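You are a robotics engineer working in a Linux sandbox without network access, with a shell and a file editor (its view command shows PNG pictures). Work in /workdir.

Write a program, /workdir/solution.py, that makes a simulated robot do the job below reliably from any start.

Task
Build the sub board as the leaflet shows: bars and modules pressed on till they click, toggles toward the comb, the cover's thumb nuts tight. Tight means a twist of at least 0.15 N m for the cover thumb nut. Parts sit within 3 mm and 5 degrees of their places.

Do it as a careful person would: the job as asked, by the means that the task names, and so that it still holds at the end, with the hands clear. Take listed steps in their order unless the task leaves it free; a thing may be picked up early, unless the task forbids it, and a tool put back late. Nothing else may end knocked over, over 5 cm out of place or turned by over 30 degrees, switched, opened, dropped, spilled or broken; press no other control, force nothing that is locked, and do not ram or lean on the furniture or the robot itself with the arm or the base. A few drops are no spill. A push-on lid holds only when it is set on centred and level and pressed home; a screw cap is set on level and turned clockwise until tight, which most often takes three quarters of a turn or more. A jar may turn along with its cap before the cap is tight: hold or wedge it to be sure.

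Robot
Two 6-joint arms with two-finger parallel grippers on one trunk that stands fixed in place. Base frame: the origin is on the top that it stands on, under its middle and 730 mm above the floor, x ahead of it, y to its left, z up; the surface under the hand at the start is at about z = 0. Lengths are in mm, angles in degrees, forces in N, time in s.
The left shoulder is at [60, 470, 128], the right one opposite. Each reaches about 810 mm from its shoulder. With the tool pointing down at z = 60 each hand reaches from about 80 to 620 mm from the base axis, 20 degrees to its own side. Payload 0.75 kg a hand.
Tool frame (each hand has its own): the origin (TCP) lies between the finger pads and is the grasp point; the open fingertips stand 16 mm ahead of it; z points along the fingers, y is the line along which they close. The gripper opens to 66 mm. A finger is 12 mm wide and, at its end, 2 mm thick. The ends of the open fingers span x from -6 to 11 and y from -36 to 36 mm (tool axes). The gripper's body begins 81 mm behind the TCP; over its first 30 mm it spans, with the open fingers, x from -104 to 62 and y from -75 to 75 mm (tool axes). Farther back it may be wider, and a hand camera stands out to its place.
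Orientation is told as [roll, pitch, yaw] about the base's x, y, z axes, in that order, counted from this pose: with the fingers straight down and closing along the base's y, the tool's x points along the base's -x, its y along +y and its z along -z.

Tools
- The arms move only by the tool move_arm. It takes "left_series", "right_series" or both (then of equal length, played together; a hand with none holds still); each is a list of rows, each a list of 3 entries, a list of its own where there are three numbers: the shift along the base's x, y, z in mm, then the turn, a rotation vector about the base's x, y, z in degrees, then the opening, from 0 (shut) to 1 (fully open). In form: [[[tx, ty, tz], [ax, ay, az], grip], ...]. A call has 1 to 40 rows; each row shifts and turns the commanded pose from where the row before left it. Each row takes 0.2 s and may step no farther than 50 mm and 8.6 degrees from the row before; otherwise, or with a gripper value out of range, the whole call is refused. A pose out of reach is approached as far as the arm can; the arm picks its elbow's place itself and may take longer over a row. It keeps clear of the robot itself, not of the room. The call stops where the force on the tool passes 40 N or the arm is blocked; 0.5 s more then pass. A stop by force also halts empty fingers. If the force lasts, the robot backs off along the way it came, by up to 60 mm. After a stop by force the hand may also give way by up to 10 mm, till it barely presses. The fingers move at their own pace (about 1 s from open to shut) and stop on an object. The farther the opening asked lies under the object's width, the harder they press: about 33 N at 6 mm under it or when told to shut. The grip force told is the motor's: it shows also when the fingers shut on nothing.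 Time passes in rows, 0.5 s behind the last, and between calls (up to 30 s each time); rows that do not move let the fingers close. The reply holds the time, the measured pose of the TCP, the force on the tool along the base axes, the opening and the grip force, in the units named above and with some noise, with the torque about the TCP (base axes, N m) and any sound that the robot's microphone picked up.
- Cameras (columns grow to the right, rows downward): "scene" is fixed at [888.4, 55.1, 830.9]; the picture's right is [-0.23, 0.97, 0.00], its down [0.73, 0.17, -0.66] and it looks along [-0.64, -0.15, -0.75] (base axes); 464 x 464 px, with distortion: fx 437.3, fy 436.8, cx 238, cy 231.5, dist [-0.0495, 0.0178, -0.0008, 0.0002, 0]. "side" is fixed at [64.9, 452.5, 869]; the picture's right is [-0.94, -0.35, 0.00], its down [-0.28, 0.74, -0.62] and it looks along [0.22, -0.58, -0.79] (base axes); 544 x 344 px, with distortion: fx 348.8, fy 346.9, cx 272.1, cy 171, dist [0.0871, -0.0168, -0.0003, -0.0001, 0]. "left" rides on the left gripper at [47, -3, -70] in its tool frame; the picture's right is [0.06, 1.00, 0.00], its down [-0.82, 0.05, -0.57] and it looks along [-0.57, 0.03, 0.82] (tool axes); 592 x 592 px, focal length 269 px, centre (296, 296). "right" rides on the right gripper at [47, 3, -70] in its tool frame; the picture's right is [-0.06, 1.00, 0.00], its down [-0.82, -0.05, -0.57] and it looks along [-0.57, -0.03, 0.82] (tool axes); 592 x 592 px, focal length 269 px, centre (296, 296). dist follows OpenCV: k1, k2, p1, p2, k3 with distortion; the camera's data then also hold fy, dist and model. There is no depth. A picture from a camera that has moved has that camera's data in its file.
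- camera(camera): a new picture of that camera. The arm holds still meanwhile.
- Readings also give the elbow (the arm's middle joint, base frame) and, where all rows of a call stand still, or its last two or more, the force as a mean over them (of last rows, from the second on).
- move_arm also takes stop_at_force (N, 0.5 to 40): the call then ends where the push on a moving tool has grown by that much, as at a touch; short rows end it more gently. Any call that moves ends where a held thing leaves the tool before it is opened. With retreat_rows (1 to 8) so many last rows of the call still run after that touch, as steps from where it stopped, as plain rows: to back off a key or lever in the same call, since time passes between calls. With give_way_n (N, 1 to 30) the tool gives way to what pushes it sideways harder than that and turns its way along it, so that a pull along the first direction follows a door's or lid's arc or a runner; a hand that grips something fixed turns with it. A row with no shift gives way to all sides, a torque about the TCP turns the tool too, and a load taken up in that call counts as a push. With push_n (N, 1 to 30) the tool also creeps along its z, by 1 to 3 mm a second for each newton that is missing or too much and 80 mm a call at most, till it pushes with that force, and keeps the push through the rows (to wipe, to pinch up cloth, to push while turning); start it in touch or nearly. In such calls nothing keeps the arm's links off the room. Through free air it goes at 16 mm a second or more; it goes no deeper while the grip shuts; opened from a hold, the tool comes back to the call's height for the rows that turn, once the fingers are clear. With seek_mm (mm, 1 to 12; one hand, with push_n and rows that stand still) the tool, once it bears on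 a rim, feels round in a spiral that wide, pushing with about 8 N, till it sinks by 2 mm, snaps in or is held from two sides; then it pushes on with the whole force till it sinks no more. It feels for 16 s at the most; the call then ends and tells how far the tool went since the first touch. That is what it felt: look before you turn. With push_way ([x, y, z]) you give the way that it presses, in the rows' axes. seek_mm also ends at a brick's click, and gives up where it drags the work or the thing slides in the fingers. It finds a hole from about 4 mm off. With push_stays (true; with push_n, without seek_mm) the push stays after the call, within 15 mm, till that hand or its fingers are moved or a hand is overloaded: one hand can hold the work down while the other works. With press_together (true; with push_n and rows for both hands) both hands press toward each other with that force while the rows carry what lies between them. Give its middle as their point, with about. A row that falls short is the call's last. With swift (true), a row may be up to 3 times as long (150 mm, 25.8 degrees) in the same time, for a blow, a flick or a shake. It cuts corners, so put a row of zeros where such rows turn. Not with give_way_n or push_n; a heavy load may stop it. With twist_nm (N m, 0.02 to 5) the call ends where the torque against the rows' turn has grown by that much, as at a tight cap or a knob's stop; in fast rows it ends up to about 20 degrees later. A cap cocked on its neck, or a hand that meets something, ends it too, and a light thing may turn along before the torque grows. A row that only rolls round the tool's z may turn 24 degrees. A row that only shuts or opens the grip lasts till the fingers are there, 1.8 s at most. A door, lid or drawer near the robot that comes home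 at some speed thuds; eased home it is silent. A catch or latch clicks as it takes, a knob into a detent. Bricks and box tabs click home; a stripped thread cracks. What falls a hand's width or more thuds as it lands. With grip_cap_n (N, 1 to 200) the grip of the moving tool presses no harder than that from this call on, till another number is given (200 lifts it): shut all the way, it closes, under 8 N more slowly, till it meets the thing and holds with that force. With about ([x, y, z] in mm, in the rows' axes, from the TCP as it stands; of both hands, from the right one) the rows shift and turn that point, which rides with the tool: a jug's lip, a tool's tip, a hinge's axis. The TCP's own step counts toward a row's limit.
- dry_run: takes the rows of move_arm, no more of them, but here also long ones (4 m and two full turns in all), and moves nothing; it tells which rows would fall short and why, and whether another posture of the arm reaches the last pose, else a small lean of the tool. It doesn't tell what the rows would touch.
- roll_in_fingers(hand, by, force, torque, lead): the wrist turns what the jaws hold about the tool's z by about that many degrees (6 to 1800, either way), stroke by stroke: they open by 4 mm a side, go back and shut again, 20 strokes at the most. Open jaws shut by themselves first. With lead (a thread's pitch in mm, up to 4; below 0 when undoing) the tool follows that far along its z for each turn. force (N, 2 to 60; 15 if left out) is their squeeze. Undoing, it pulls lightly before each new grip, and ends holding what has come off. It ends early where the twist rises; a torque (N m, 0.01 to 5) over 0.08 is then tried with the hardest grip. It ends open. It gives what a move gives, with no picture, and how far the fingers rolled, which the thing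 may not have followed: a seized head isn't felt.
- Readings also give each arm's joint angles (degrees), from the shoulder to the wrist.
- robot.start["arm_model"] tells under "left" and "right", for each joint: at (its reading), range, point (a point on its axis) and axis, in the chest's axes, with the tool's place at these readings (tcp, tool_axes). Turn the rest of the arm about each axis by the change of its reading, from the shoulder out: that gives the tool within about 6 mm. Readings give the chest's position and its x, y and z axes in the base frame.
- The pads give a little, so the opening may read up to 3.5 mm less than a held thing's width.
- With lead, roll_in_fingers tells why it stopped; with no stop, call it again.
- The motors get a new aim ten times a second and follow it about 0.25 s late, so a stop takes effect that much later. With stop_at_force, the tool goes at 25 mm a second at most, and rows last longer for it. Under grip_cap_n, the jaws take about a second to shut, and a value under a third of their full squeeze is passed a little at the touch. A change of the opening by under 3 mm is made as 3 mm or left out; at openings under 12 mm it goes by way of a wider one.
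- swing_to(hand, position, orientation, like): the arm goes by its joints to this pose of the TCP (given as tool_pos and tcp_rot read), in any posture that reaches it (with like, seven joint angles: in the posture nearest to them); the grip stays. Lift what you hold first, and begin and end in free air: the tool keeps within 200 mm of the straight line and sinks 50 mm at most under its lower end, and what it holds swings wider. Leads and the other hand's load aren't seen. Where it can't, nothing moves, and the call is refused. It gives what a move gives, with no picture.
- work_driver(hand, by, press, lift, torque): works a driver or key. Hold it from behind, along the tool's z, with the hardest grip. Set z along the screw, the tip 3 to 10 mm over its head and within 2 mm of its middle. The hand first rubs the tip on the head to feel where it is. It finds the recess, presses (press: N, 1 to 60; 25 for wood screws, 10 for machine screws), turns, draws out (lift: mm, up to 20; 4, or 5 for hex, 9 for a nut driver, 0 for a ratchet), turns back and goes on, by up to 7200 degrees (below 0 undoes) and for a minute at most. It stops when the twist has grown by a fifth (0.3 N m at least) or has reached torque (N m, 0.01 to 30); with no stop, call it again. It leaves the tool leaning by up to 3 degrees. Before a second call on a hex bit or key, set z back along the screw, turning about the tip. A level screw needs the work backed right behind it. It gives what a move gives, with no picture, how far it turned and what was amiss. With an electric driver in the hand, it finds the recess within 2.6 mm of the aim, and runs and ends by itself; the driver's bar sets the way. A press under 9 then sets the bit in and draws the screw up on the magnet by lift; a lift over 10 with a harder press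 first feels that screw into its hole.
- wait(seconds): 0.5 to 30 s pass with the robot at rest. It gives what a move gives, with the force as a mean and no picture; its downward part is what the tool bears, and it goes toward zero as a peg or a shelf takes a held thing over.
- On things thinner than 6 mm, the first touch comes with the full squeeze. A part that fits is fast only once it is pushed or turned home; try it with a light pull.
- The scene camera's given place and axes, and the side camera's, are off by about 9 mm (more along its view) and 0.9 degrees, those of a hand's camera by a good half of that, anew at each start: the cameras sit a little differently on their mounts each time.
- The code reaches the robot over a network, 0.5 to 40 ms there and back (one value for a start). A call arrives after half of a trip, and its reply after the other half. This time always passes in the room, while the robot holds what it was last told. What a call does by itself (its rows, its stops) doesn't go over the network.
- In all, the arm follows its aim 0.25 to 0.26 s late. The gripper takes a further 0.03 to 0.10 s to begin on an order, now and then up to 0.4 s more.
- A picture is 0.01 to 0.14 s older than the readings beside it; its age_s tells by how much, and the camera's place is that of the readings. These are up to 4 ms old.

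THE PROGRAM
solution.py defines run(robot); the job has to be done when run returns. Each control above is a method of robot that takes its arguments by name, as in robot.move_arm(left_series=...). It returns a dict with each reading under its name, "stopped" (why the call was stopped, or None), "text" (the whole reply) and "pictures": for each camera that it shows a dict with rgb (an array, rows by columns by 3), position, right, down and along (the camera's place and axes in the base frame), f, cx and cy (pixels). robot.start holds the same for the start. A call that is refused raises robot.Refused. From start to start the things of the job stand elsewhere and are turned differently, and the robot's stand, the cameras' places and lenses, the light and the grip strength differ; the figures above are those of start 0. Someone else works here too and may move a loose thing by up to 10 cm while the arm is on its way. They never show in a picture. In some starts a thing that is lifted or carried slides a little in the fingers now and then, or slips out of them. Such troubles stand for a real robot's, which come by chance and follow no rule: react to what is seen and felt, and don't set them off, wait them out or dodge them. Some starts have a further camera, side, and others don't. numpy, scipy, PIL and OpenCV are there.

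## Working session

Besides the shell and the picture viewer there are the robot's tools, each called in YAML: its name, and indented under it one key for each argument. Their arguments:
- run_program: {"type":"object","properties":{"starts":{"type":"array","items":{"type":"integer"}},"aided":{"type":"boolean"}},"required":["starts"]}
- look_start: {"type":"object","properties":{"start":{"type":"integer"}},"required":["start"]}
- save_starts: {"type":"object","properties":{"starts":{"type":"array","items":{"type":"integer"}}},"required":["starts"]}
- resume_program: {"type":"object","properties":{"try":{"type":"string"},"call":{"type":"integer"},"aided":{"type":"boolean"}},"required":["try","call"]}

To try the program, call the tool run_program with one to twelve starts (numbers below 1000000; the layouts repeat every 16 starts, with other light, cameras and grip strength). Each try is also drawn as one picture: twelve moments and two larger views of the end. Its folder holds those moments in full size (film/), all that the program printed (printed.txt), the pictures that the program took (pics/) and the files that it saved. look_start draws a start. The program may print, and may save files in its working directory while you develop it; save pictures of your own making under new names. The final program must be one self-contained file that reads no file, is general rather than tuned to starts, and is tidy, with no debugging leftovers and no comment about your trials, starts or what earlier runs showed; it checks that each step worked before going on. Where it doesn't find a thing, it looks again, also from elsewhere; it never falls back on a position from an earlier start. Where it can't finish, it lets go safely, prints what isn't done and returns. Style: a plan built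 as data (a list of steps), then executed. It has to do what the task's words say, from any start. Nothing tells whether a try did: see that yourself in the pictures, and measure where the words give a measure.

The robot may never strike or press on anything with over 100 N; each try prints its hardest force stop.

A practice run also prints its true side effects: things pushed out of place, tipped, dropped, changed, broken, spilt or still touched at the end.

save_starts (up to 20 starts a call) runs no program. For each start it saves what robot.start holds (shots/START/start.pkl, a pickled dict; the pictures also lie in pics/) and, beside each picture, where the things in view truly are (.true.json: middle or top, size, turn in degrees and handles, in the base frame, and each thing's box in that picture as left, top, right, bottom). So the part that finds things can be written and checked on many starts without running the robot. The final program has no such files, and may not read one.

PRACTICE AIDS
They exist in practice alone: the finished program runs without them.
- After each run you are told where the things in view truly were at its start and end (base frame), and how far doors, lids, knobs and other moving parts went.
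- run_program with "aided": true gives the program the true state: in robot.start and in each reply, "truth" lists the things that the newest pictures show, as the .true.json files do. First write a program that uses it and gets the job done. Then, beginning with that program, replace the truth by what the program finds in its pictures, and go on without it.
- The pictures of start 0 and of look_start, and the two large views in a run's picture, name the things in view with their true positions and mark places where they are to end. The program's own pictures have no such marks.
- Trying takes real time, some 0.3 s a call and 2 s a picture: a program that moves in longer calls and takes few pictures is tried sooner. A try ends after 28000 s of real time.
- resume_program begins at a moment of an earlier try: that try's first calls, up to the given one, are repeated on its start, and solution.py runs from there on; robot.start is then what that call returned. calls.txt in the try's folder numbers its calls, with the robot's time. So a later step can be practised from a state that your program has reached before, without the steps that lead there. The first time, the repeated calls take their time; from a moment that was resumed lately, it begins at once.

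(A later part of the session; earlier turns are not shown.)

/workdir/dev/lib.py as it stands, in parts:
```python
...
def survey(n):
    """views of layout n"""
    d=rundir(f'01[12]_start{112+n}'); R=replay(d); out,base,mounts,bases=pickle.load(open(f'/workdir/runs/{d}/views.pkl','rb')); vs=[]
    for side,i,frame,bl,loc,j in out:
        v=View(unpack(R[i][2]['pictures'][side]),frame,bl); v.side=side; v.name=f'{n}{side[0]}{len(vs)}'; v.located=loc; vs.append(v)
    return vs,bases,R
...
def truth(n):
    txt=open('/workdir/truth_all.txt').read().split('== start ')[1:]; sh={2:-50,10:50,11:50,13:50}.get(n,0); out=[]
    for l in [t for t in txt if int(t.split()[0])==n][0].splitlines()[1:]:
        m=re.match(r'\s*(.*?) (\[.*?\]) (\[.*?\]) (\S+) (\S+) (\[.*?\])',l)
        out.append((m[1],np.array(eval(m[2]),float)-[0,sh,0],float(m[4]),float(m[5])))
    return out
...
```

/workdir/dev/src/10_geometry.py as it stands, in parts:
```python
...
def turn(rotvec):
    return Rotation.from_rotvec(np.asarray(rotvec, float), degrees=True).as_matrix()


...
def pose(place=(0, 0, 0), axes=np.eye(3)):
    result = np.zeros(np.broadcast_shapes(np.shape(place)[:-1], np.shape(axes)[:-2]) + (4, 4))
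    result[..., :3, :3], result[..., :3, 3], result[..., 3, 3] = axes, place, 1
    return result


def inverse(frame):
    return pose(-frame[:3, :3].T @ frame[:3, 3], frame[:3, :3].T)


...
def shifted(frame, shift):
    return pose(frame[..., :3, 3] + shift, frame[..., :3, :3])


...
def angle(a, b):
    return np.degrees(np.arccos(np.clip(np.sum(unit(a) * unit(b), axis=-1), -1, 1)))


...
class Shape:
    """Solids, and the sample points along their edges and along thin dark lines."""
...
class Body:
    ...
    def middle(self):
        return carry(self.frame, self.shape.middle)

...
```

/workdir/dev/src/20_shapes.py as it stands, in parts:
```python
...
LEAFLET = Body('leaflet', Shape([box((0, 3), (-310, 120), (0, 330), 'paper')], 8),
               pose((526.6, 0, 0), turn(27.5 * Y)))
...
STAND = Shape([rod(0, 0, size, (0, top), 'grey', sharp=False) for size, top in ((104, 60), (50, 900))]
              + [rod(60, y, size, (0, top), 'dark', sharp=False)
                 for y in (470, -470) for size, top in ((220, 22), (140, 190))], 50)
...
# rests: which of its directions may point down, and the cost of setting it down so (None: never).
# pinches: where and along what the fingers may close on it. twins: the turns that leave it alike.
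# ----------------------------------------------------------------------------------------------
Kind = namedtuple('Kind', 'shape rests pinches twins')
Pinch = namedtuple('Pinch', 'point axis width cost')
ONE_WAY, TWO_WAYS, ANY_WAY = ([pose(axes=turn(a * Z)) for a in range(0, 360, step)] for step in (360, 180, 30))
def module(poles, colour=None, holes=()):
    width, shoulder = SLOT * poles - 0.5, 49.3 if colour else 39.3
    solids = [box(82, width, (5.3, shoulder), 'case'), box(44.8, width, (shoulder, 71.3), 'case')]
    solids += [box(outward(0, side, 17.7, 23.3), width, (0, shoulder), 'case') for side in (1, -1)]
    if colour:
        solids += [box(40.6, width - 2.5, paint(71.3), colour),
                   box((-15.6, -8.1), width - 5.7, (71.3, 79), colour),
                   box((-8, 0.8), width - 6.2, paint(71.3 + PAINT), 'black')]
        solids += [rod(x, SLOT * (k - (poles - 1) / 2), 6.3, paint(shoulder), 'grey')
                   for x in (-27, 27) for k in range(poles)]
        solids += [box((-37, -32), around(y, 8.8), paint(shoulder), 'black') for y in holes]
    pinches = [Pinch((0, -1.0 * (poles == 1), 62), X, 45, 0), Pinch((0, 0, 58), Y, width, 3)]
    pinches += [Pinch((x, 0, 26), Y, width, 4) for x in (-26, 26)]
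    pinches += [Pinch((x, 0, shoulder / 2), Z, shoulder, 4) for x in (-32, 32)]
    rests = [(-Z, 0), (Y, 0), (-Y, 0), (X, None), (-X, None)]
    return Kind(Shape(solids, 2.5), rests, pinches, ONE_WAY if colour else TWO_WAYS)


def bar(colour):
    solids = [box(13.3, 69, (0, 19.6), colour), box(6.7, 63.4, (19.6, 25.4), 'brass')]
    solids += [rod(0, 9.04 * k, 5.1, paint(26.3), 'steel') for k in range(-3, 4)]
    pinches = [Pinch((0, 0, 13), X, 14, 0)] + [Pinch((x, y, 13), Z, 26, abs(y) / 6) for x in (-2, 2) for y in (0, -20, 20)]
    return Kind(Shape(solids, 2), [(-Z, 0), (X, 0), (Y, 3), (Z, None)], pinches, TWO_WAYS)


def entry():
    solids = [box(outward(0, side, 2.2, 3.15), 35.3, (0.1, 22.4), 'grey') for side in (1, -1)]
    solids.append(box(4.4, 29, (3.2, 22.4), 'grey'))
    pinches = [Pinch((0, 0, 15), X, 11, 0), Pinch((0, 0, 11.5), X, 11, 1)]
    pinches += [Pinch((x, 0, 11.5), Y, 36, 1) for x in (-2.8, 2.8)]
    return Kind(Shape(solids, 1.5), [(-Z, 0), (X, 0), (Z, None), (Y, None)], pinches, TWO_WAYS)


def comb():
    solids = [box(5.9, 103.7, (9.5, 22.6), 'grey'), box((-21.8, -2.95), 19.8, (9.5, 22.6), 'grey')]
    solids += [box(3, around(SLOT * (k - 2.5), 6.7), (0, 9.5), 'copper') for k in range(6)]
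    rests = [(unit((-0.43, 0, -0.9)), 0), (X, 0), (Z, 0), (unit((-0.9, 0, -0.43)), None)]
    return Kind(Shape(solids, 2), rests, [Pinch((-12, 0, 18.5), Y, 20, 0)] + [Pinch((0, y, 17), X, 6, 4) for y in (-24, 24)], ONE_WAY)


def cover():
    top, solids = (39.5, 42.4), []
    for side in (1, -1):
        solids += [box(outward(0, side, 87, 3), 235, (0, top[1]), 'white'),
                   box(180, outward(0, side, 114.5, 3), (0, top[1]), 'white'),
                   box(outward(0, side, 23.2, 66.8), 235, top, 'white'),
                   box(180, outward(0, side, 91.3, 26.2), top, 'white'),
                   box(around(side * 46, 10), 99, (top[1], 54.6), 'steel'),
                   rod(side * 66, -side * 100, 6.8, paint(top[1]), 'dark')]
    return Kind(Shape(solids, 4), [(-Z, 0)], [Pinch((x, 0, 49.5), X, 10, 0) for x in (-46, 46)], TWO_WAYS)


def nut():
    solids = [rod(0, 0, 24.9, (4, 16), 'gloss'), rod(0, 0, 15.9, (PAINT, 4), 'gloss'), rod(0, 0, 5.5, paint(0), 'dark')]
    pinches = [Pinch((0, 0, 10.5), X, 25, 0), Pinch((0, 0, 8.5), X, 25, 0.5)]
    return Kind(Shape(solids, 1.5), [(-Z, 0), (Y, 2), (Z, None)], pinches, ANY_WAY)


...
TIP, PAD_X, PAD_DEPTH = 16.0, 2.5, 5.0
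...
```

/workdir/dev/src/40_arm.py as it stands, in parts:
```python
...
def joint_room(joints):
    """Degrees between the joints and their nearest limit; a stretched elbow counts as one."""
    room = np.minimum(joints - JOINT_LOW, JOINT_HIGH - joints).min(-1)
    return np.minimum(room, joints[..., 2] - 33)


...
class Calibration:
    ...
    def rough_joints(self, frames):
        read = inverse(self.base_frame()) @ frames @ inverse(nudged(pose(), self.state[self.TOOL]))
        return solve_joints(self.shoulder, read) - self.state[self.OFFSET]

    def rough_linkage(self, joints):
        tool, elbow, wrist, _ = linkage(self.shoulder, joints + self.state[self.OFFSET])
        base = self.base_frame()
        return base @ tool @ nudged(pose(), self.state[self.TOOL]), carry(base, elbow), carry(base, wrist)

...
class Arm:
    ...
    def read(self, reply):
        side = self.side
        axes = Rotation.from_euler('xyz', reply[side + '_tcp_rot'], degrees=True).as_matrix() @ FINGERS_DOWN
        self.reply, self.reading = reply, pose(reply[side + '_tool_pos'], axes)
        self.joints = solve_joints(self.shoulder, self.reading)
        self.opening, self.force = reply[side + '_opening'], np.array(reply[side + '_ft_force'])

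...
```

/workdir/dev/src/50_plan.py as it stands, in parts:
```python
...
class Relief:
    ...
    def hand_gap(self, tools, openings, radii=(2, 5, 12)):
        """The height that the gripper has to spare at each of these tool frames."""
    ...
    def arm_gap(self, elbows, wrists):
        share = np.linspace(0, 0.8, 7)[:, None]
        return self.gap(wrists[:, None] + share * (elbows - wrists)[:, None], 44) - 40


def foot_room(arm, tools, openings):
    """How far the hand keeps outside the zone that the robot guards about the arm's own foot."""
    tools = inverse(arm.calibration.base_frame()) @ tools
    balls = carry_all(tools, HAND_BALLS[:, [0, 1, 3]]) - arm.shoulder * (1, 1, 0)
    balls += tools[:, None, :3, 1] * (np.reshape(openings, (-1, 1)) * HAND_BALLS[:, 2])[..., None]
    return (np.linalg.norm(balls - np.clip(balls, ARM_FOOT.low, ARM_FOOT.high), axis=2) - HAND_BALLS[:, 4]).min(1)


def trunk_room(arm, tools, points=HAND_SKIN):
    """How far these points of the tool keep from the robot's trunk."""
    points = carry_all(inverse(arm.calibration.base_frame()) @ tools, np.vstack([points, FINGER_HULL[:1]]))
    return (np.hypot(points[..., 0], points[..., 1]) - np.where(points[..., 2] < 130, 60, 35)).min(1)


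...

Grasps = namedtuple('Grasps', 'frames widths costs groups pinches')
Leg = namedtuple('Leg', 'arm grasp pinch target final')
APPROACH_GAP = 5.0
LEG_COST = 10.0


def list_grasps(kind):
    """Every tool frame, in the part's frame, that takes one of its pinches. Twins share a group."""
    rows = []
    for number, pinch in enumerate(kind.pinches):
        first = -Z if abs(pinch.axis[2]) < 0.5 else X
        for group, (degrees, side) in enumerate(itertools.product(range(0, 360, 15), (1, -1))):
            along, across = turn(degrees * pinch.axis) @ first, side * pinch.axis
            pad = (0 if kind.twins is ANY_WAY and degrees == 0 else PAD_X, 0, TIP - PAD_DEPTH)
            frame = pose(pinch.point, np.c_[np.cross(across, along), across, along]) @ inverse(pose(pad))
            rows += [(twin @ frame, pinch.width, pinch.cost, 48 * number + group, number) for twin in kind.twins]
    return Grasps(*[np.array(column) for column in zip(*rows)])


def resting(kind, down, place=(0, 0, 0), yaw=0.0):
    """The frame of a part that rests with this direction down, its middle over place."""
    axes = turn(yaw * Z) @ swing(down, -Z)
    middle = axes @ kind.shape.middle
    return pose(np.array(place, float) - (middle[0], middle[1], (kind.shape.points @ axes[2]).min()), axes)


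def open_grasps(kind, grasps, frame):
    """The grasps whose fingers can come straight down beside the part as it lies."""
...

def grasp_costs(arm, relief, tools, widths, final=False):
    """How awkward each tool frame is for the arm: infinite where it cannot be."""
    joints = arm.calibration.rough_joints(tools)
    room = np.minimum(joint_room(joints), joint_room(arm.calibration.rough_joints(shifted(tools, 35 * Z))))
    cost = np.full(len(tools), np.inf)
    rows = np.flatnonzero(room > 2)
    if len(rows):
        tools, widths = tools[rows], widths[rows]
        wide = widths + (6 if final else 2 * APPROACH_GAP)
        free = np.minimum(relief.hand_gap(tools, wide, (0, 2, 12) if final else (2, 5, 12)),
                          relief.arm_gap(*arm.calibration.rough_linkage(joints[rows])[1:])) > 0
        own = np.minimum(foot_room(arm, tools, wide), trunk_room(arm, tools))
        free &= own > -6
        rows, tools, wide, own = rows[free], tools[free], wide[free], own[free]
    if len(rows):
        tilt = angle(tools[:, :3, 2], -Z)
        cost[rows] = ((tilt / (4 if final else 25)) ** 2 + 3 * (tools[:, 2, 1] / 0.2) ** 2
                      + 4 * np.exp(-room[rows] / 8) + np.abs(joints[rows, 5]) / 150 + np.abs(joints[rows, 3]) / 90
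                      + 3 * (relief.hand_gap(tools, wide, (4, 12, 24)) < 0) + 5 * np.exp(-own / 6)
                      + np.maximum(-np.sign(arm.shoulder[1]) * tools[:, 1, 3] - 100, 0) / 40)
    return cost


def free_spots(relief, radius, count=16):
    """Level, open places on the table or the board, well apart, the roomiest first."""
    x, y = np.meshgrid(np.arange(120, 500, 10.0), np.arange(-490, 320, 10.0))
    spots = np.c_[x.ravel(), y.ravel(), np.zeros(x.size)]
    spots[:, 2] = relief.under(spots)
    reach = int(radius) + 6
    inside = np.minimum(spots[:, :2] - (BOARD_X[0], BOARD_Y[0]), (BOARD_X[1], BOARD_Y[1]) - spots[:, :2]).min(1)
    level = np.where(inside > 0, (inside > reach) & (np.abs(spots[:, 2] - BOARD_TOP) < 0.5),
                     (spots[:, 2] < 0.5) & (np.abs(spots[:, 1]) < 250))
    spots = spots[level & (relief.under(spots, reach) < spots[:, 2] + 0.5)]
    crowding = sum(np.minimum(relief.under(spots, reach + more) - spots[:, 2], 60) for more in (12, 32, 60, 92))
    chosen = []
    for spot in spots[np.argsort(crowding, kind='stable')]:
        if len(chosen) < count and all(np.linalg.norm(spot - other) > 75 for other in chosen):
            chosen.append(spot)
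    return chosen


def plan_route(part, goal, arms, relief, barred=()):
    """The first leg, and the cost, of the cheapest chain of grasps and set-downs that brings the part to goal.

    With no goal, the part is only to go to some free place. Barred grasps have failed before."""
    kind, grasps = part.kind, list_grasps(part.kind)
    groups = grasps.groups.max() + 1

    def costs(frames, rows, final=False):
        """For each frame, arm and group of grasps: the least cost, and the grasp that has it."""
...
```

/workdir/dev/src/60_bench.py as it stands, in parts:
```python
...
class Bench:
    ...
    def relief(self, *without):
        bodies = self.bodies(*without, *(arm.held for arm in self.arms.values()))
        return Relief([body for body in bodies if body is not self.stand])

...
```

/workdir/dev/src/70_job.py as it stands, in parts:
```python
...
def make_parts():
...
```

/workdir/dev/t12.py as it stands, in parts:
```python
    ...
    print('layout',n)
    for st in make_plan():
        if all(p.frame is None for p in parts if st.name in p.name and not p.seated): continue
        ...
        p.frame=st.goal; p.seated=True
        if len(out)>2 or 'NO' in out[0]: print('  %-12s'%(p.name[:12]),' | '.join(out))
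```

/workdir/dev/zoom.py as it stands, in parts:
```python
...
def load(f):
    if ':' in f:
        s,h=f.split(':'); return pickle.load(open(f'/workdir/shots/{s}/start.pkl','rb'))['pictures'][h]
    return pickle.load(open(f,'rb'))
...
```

```bash
cd /workdir/dev; python3 - <<'EOF'
import re
p='src/50_plan.py'; s=open(p).read()
a=s.index("Grasps = namedtuple"); b=s.index("def list_grasps")
s=s[:a]+'''Grasps = namedtuple('Grasps', 'frames widths costs groups pinches')
Leg = namedtuple('Leg', 'arm row grasp pinch target final')
APPROACH_GAP = 5.0
LEG_COST = 10.0
SKEWS = (0, 8, -8, 15, -15)


'''+s[b:]
a=s.index("def grasp_costs"); b=s.index("def free_spots")
s=s[:a]+'''def grasp_costs(arm, relief, tools, widths, final=False):
    """How awkward each tool frame is for the arm: infinite where it cannot be."""
    joints = arm.calibration.rough_joints(tools)
    room = np.minimum(joint_room(joints), joint_room(arm.calibration.rough_joints(shifted(tools, 35 * Z))))
    cost = np.full(len(tools), np.inf)
    rows = np.flatnonzero(room > 2)
    if len(rows):
        tools, widths = tools[rows], widths[rows]
        wide = widths + 2 * APPROACH_GAP
        free = np.minimum(relief.hand_gap(tools, widths + 6, (0, 2, 12)),
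                          relief.arm_gap(*arm.calibration.rough_linkage(joints[rows])[1:])) > 0
        own = np.minimum(foot_room(arm, tools, wide), trunk_room(arm, tools))
        free &= own > -6
        rows, tools, wide, own = rows[free], tools[free], wide[free], own[free]
    if len(rows):
        tilt = angle(tools[:, :3, 2], -Z)
        cramped = 3 * (relief.hand_gap(tools, wide, (4, 12, 24)) < 0) + 14 * (relief.hand_gap(tools, wide) < 0)
        cost[rows] = ((tilt / (4 if final else 25)) ** 2 + 3 * (tools[:, 2, 1] / 0.2) ** 2 + (0 if final else cramped)
                      + 4 * np.exp(-room[rows] / 8) + np.abs(joints[rows, 5]) / 150 + np.abs(joints[rows, 3]) / 90
                      + 5 * np.exp(-own / 6) + np.maximum(-np.sign(arm.shoulder[1]) * tools[:, 1, 3] - 100, 0) / 40)
    return cost


'''+s[b:]
a=s.index("def plan_route")
s=s[:a]+'''def cost_table(grasps, rows, frames, arms, relief, final=False):
    """For each frame of a part, and each arm and group of grasps: the least cost, and the grasp that has it."""
    shape = len(frames), len(arms), grasps.groups.max() + 1
    table, choice = np.full(shape, np.inf), np.zeros(shape, int)
    tools = (frames[:, None] @ grasps.frames[rows]).reshape(-1, 4, 4)
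    for a, arm in enumerate(arms):
        cost = grasp_costs(arm, relief, tools, np.tile(grasps.widths[rows], len(frames)), final)
        cost = cost.reshape(len(frames), -1) + grasps.costs[rows] / 2
        for column, row in enumerate(rows):
            better = cost[:, column] < table[:, a, grasps.groups[row]]
            table[better, a, grasps.groups[row]] = cost[better, column]
            choice[better, a, grasps.groups[row]] = row
    return table.reshape(len(frames), -1), choice.reshape(len(frames), -1)


def first_grasps(part, grasps, arms, relief, barred):
    """For each arm and group of grasps: the cost of taking the part as it lies, the grasp, and its frame.

    The fingers may come askew, since they square the part up. Barred grasps have failed before."""
    options, pad = [], pose((PAD_X, 0, TIP - PAD_DEPTH))
    for skew in SKEWS:
        askew = grasps._replace(frames=grasps.frames @ pad @ pose(axes=turn(skew * X)) @ inverse(pad))
        (cost,), (choice,) = cost_table(askew, open_grasps(part.kind, askew, part.frame), part.frame[None], arms, relief)
        for side, tool in barred:
            alike = np.abs(part.frame @ askew.frames[choice] - tool)[:, :3, :3].max((1, 2)) < 0.3
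            cost[alike & np.repeat([arm.side == side for arm in arms], len(cost) // len(arms))] += 8
        options.append((cost + 8 * bool(skew) + abs(skew) / 2, choice, askew.frames[choice]))
    costs, choices, frames = (np.array(column) for column in zip(*options))
    best = costs.argmin(0), np.arange(costs.shape[1])
    return costs[best], choices[best], frames[best]


def plan_route(part, goal, arms, relief, barred=(), held=None):
    """The first leg, and the cost, of the cheapest chain of grasps and set-downs that brings the part to goal.

    With no goal, the part is only to go to some free place. held is a leg that has to end at another place."""
    kind, grasps = part.kind, list_grasps(part.kind)
    groups = grasps.groups.max() + 1
    if held is None:
        start, start_rows, start_frames = first_grasps(part, grasps, arms, relief, barred)
    else:
        start = np.where(np.arange(len(arms) * groups) == arms.index(held.arm) * groups + grasps.groups[held.row], 0, np.inf)
        start_rows, start_frames = [held.row] * len(start), [held.grasp] * len(start)
    if not np.isfinite(start.min()):
        return None, np.inf
    frames, extra = [part.frame if goal is None else goal], [0.0]
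    rows = open_grasps(kind, grasps, frames[0])
    rows = rows[[goal is not None and kind.pinches[number].seats for number in grasps.pinches[rows]]]
    table, choice = cost_table(grasps, rows, frames[0][None], arms, relief, True)
    if held is not None or (start + table).min() > LEG_COST:
        spots = free_spots(relief, np.hypot(*(kind.shape.bounds[1] - kind.shape.middle)[:2]))
        shunned = part.middle() if goal is None else None if held is None else held.target[:3, 3]
        spots = [spot for spot in spots if shunned is None or np.linalg.norm(spot - shunned) > 120]
        for down, cost in kind.rests:
            if cost is not None and spots:
                yaws = (0,) if kind.twins is ANY_WAY and down[2] else range(0, 360, 30)
                places = np.array([resting(kind, down, spot, yaw) for spot in spots for yaw in yaws])
                more = cost_table(grasps, open_grasps(kind, grasps, places[0]), places, arms, relief)
                kept = 0 if goal is not None else 10 * (angle(part.frame[:3, :3] @ down, -Z) > 30)
                frames, extra = frames + list(places), extra + [cost + kept] * len(places)
                table, choice = np.vstack([table, more[0]]), np.vstack([choice, more[1]])
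    to_go = np.r_[0, np.full(len(frames) - 1, np.inf)] if goal is not None else np.array(extra)
    for _ in range(4):
        holding = (table + to_go[:, None]).min(0) + LEG_COST
        to_go[1:] = np.minimum(to_go, (table + holding).min(1) + extra)[1:]
    totals = start + table + to_go[:, None] + LEG_COST
    if held is not None:
        totals[0] = np.inf
    place, column = np.unravel_index(totals.argmin(), totals.shape)
    if not np.isfinite(totals[place, column]):
        return None, np.inf
    taken, left = start_rows[column], choice[place, column]
    target = frames[place] @ grasps.frames[left] @ inverse(grasps.frames[taken])
    pinch = kind.pinches[grasps.pinches[taken]]
    return Leg(arms[column // groups], taken, start_frames[column], pinch, target, place == 0), totals[place, column]
'''
open(p,'w').write(s)
p='src/20_shapes.py'; s=open(p).read()
s=s.replace("Pinch = namedtuple('Pinch', 'point axis width cost')","Pinch = namedtuple('Pinch', 'point axis width cost seats', defaults=[False])")
s=s.replace("# pinches: where and along what the fingers may close on it. twins: the turns that leave it alike.","# pinches: where and along what the fingers may close on it, and whether it can be seated so.\n# twins: the turns that leave it alike.")
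s=s.replace("""    pinches = [Pinch((0, -1.0 * (poles == 1), 62), X, 45, 0), Pinch((0, 0, 58), Y, width, 3)]
""","""    pinches = [Pinch((0, -1.0 * (poles == 1), 62), X, 45, 0, True), Pinch((0, 0, 58), Y, width, 3)]
    pinches += [Pinch((0, side * (width / 2 - 6), 64), X, 45, 8) for side in (1, -1)]
""")
s=s.replace("""    pinches = [Pinch((0, 0, 13), X, 14, 0)] + [Pinch((x, y, 13), Z, 26, abs(y) / 6) for x in (-2, 2) for y in (0, -20, 20)]
""","""    pinches = [Pinch((0, 0, 13), X, 14, 0, True)] + [Pinch((0, y, 14), X, 14, 6) for y in (-22, 22)]
    pinches += [Pinch((x, y, 13), Z, 26, abs(y) / 6 + abs(x) - 2) for x in (-2, 2, -4.5, 4.5) for y in (0, -20, 20)]
""")
s=s.replace("pinches = [Pinch((0, 0, 15), X, 11, 0), Pinch","pinches = [Pinch((0, 0, 15), X, 11, 0, True), Pinch")
s=s.replace("""    return Kind(Shape(solids, 2), rests, [Pinch((-12, 0, 18.5), Y, 20, 0)] + [Pinch((0, y, 17), X, 6, 4) for y in (-24, 24)], ONE_WAY)
""","""    pinches = [Pinch((-12, 0, 18.5), Y, 20, 0, True), Pinch((-15, 0, 18.5), Y, 20, 1, True)]
    pinches += [Pinch((0, y, 17), X, 6, 4) for y in (-24, 24)] + [Pinch((-15, 0, 16), Z, 13, 4)]
    return Kind(Shape(solids, 2), rests, pinches, ONE_WAY)
""")
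s=s.replace("[Pinch((x, 0, 49.5), X, 10, 0) for x in (-46, 46)]","[Pinch((x, 0, 49.5), X, 10, 0, True) for x in (-46, 46)]")
s=s.replace("pinches = [Pinch((0, 0, 10.5), X, 25, 0), Pinch","pinches = [Pinch((0, 0, 10.5), X, 25, 0, True), Pinch")
open(p,'w').write(s)
EOF
sed -i 's/if len(out)>2 or/if len(out)>2 or os.environ.get("ALL") or/' t12.py
(time python3 t12.py 4 5 6 7 > o1.txt 2>&1 &  python3 t12.py 10 11 12 > o2.txt 2>&1; wait) 2>&1 | tail -3; cat o1.txt o2.txt
```

```text
real	4m21.994s
user	3m3.411s
sys	0m32.744s
layout 4
  earth bar    r p3 0>0 [ 120 -140] | r p6 44>45 [ 120 -240] | r p0 44>45 [ 120 -140] | r p0 0>0 G
  neutral bar  r p3 0>0 [ 120 -140] | r p3 45>44 [ 120 -240] | r p0 44>45 [ 120 -140] | r p0 0>0 G
  main switch  NO ROUTE at [526. 196.  28.] tilt 108
layout 5
  earth bar    r p3 45>45 [ 120 -240] | r p0 44>45 [ 120 -140] | r p0 0>0 G
  neutral bar  r p9 30>60 [ 120 -240] | r p0 44>45 [ 120 -140] | r p0 0>0 G
  main switch  l p0 0>0 [120 220] | l p0 44>45 [120 220] | l p0 0>0 G
layout 6
  earth bar    r p3 0>0 [ 280 -330] | r p3 45>44 [ 120 -240] | r p0 44>45 [ 120 -140] | r p0 0>0 G
  neutral bar  r p10 30>59 [ 120 -240] | r p0 44>45 [ 120 -140] | r p0 0>0 G
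  main switch  l p0 0>0 [120 220] | l p0 44>45 [120 220] | l p0 0>0 G
layout 7
  earth bar    r p11 29>59 [ 120 -240] | r p0 44>45 [ 120 -140] | r p0 0>0 G
  neutral bar  r p9 33>61 [ 120 -140] | r p0 44>45 [ 120 -140] | r p0 0>0 G
layout 10
  neutral bar  r p4 15>14 [ 120 -240] | r p3 29>60 [ 120 -240] | r p0 44>45 [ 120 -240] | r p0 0>0 G
layout 11
  cable entry  NO ROUTE at [ 162. -345.    2.] tilt 90
  earth bar    r p10 30>60 [ 120 -240] | r p0 44>45 [ 120 -240] | r p0 0>0 G
  neutral bar  r p10 30>60 [ 120 -240] | r p0 44>45 [ 120 -240] | r p0 0>0 G
  main switch  l p0 0>0 [120 220] | l p0 44>45 [120 140] | l p0 0>0 G
layout 12
  neutral bar  r p4 30>60 [ 120 -240] | r p0 44>45 [ 120 -140] | r p0 0>0 G
```

```bash
cd /workdir/dev; cat > t14.py <<'EOF'
exec(open('lib.py').read())
class Fake: pass
n=int(sys.argv[1]); name=sys.argv[2]
vs,bases,R=survey(n); F=pickle.load(open(f'found{n}.pkl','rb')); parts=make_parts()
rb=Fake(); rb.start=R[0][2]; b=Bench.__new__(Bench); b.arms={s:Arm(rb,s,bases[s]) for s in ('left','right')}; b.parts=parts; b.leaflet=LEAFLET; b.stand=Body('stand',STAND,bases['right'])
for p in parts: p.frame=F[p.name]
p=[q for q in parts if name in q.name][0]; print(p.frame.round(2))
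rel=b.relief(p); grasps=list_grasps(p.kind); pad=pose((PAD_X,0,TIP-PAD_DEPTH)); arm=b.arms[sys.argv[3]]
for skew in SKEWS:
    g=grasps._replace(frames=grasps.frames@pad@pose(axes=turn(skew*X))@inverse(pad))
    rows=open_grasps(p.kind,g,p.frame); t=p.frame@g.frames[rows]
    j=arm.calibration.rough_joints(t); room=np.minimum(joint_room(j),joint_room(arm.calibration.rough_joints(shifted(t,35*Z))))
    gap=rel.hand_gap(t,g.widths[rows]+6,(0,2,12))
    print(skew,len(rows))
    for r,tt,ro,ga,jj in zip(rows,t,room,gap,j):
        if ro>-8 and ga>-6: print('   p',g.pinches[r],tt[:3,2],tt[:3,1],round(ro,1),round(ga,1),jj.round())
EOF
python3 t14.py 4 main left
```

```text
[[  0.27   0.32   0.91 490.39]
 [  0.96  -0.    -0.28 206.99]
 [ -0.09   0.95  -0.31  40.32]
 [  0.     0.     0.     1.  ]]
0 10
8 8
   p 2 [-0.11 -0.2  -0.97] [ 0.26  0.94 -0.23] -7.0 19.6 [-25.  57.  35. -13.  90.  -8.]
-8 8
   p 2 [-0.11 -0.2  -0.97] [-0.26 -0.94  0.23] -1.2 19.0 [-25.  54.  39. -13.  88. 172.]
15 3
-15 2
```

```bash
cd /workdir/dev; sed -i 's/if ro>-8 and ga>-6: //' t14.py; python3 t14.py 4 main left; python3 - <<'EOF'
exec(open('lib.py').read())
print([t for t in truth(4) if 'main' in t[0] or 'leaf' in t[0]])
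EOF
```

```text
[[  0.27   0.32   0.91 490.39]
 [  0.96  -0.    -0.28 206.99]
 [ -0.09   0.95  -0.31  40.32]
 [  0.     0.     0.     1.  ]]
0 10
   p 2 [-0.08 -0.07 -0.99] [ 0.27  0.96 -0.09] -21.7 18.7 [-27.  59.  28.  -6.  95. -11.]
   p 2 [-0.08 -0.07 -0.99] [-0.27 -0.96  0.09] -9.2 22.8 [-27.  57.  33.  -6.  92. 169.]
   p 2 [-0.32  0.   -0.95] [ 0.27  0.96 -0.09] -21.7 -210.6 [-26.  70.  11.  -9. 116. -12.]
   p 2 [-0.32  0.   -0.95] [-0.27 -0.96  0.09] -21.7 -30.7 [-27.  69.  11.  -9. 116. 168.]
   p 2 [-0.55  0.07 -0.83] [ 0.27  0.96 -0.09] -21.7 -245.9 [-26.  72.  11. -12. 128. -13.]
   p 2 [-0.55  0.07 -0.83] [-0.27 -0.96  0.09] -21.7 -117.3 [-26.  72.  11. -12. 128. 167.]
   p 2 [-0.73  0.14 -0.66] [ 0.27  0.96 -0.09] -21.7 -282.5 [-26.  75.  11. -16. 140. -15.]
   p 2 [-0.73  0.14 -0.66] [-0.27 -0.96  0.09] -21.7 -184.1 [-26.  75.  11. -16. 140. 165.]
   p 2 [-0.87  0.2  -0.45] [ 0.27  0.96 -0.09] -30.1 -317.8 [-26.  79.  11. -22. 151. -19.]
   p 2 [-0.87  0.2  -0.45] [-0.27 -0.96  0.09] -30.4 -229.4 [-26.  79.  11. -23. 151. 160.]
8 8
   p 2 [-0.11 -0.2  -0.97] [ 0.26  0.94 -0.23] -7.0 19.6 [-25.  57.  35. -13.  90.  -8.]
   p 2 [-0.04  0.06 -1.  ] [-0.28 -0.96 -0.05] -21.7 17.3 [-30.  60.  26.   2.  97. 166.]
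   p 2 [-0.36 -0.13 -0.92] [ 0.22  0.95 -0.22] -21.7 -38.2 [-24.  70.  11. -17. 114. -13.]
   p 2 [-0.28  0.13 -0.95] [-0.31 -0.95 -0.04] -21.7 -29.8 [-29.  69.  11.  -1. 118. 169.]
   p 2 [-0.58 -0.06 -0.81] [ 0.19  0.96 -0.21] -21.7 -94.9 [-24.  72.  11. -20. 127. -16.]
   p 2 [-0.5   0.21 -0.84] [-0.34 -0.94 -0.03] -21.7 -160.7 [-28.  72.  11.  -4. 130. 170.]
   p 2 [-0.69  0.27 -0.67] [-0.37 -0.93 -0.  ] -21.7 -221.3 [-28.  75.  11.  -7. 141. 171.]
   p 2 [-0.82  0.33 -0.46] [-0.39 -0.92  0.03] -32.1 -260.7 [-28.  78.  11. -10. 153. 170.]
-8 8
   p 2 [-0.04  0.06 -1.  ] [0.28 0.96 0.05] -21.7 -143.9 [-30.  66.  15.   2. 103. -13.]
   p 2 [-0.11 -0.2  -0.97] [-0.26 -0.94  0.23] -1.2 19.0 [-25.  54.  39. -13.  88. 172.]
   p 2 [-0.28  0.13 -0.95] [0.31 0.95 0.04] -21.7 -213.6 [-29.  70.  11.  -1. 117. -11.]
   p 2 [-0.36 -0.13 -0.92] [-0.22 -0.95  0.22] -21.7 -24.2 [-24.  70.  11. -17. 115. 167.]
   p 2 [-0.5   0.21 -0.84] [0.34 0.94 0.03] -21.7 -248.4 [-28.  72.  11.  -4. 129. -10.]
   p 2 [-0.58 -0.06 -0.81] [-0.19 -0.96  0.21] -21.7 -84.6 [-24.  72.  11. -20. 127. 164.]
   p 2 [-0.76  0.01 -0.65] [-0.16 -0.97  0.18] -21.7 -159.0 [-23.  75.  11. -26. 138. 159.]
   p 2 [-0.9   0.07 -0.43] [-0.14 -0.98  0.15] -27.7 -211.5 [-23.  79.  11. -34. 149. 152.]
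15 3
   p 2 [-0.38 -0.25 -0.89] [ 0.18  0.93 -0.33] -21.7 -25.3 [-22.  70.  11. -23. 113. -14.]
   p 2 [-0.24  0.25 -0.94] [-0.34 -0.93 -0.16] -21.7 -100.4 [-31.  70.  11.   6. 119. 170.]
   p 2 [-0.46  0.32 -0.83] [-0.4  -0.91 -0.13] -21.7 -163.6 [-30.  72.  11.   4. 131. 173.]
-15 2
   p 2 [-0.01  0.18 -0.98] [0.28 0.94 0.17] -21.7 -155.8 [-32.  68.  11.   9. 106. -14.]
   p 2 [-0.24  0.25 -0.94] [0.34 0.93 0.16] -21.7 -214.9 [-31.  70.  11.   6. 118. -10.]
[('main switch', array([526., 196.,  28.]), 0.0, 108.0)]
```

```bash
cd /workdir/dev; python3 - <<'EOF'
p='src/20_shapes.py'; s=open(p).read()
s=s.replace("""    pinches += [Pinch((x, 0, shoulder / 2), Z, shoulder, 4) for x in (-32, 32)]
""","""    pinches += [Pinch((x, side * (width / 2 - 6), shoulder / 2), Z, shoulder, 6) for x in (-30, 30) for side in (1, -1)]
""")
open(p,'w').write(s)
EOF
sed -i 's/^        print(.   p/        if ro>-8: print('"'"'   p/' t14.py;  python3 t14.py 4 main left; sed -i 's/    for st in make_plan():/    for st in make_plan():\n        if os.environ.get("ONLY","") not in st.name: continue/' t12.py; time ONLY=main python3 t12.py 4
```

```text
[[  0.27   0.32   0.91 490.39]
 [  0.96  -0.    -0.28 206.99]
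 [ -0.09   0.95  -0.31  40.32]
 [  0.     0.     0.     1.  ]]
0 11
8 17
   p 2 [-0.11 -0.2  -0.97] [ 0.26  0.94 -0.23] -7.0 19.6 [-25.  57.  35. -13.  90.  -8.]
   p 8 [-0.26 -0.86 -0.43] [-0.95  0.17  0.25] 17.1 -23.4 [ -7.  51.  67. -62.  87. -77.]
   p 8 [-0.29 -0.71 -0.64] [-0.96  0.19  0.22] 19.2 10.5 [-10.  49.  62. -48.  86. -83.]
   p 8 [-0.28 -0.51 -0.81] [-0.96  0.21  0.2 ] 19.8 25.5 [-14.  48.  56. -34.  87. -89.]
   p 8 [-0.25 -0.28 -0.93] [-0.95  0.25  0.18] 12.5 25.4 [-19.  49.  50. -20.  90. -94.]
-8 17
   p 2 [-0.11 -0.2  -0.97] [-0.26 -0.94  0.23] -1.2 19.0 [-25.  54.  39. -13.  88. 172.]
   p 8 [-0.26 -0.86 -0.43] [ 0.95 -0.17 -0.25] 17.3 6.6 [ -7.  51.  66. -62.  87. 102.]
   p 8 [-0.29 -0.71 -0.64] [ 0.96 -0.19 -0.22] 19.4 24.2 [-10.  49.  61. -48.  86.  96.]
   p 8 [-0.28 -0.51 -0.81] [ 0.96 -0.21 -0.2 ] 19.2 23.6 [-14.  48.  56. -34.  88.  90.]
   p 8 [-0.25 -0.28 -0.93] [ 0.95 -0.25 -0.18] 11.8 23.8 [-19.  49.  50. -20.  91.  85.]
   p 8 [-0.19 -0.04 -0.98] [ 0.94 -0.28 -0.18] 4.3 24.6 [-25.  51.  44.  -6.  95.  82.]
15 12
   p 6 [-0.08 -0.07 -0.99] [-0.96  0.27  0.06] 12.5 27.6 [ -31.   46.   51.   -6.   85. -104.]
   p 6 [ 0.    0.17 -0.99] [-0.94  0.34  0.06] 2.8 -0.7 [ -36.   51.   43.    8.   93. -106.]
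   p 8 [-0.15 -0.87 -0.46] [-0.98  0.06  0.2 ] 22.4 -19.5 [ -7.  46.  76. -65.  78. -73.]
   p 8 [-0.17 -0.73 -0.66] [-0.98  0.1   0.14] 25.0 14.6 [-10.  43.  72. -50.  76. -80.]
   p 8 [-0.17 -0.54 -0.83] [-0.98  0.15  0.1 ] 26.3 22.6 [-14.  42.  67. -35.  76. -87.]
   p 8 [-0.13 -0.31 -0.94] [-0.98  0.21  0.07] 25.4 22.2 [-19.  42.  62. -20.  78. -93.]
-15 12
   p 6 [-0.08 -0.07 -0.99] [ 0.96 -0.27 -0.06] 11.6 11.2 [-31.  46.  50.  -6.  85.  75.]
   p 6 [ 0.    0.17 -0.99] [ 0.94 -0.34 -0.06] 1.8 6.2 [-37.  51.  42.   8.  93.  74.]
   p 8 [-0.15 -0.87 -0.46] [ 0.98 -0.06 -0.2 ] 22.7 7.7 [ -7.  45.  76. -64.  79. 106.]
   p 8 [-0.17 -0.73 -0.66] [ 0.98 -0.1  -0.14] 25.2 21.9 [-10.  43.  71. -50.  77.  99.]
   p 8 [-0.17 -0.54 -0.83] [ 0.98 -0.15 -0.1 ] 26.3 20.7 [-15.  42.  67. -35.  77.  93.]
   p 8 [-0.13 -0.31 -0.94] [ 0.98 -0.21 -0.07] 24.9 20.5 [-20.  42.  62. -20.  79.  87.]
   p 8 [-0.08 -0.07 -0.99] [ 0.96 -0.27 -0.06] 19.7 21.2 [-25.  43.  57.  -6.  82.  82.]
layout 4
  main switch  l p8 22>16 [120 140] | l p0 44>45 [120 -70] | r p0 0>0 G
real	0m4.186s
user	0m3.094s
sys	0m0.362s
```

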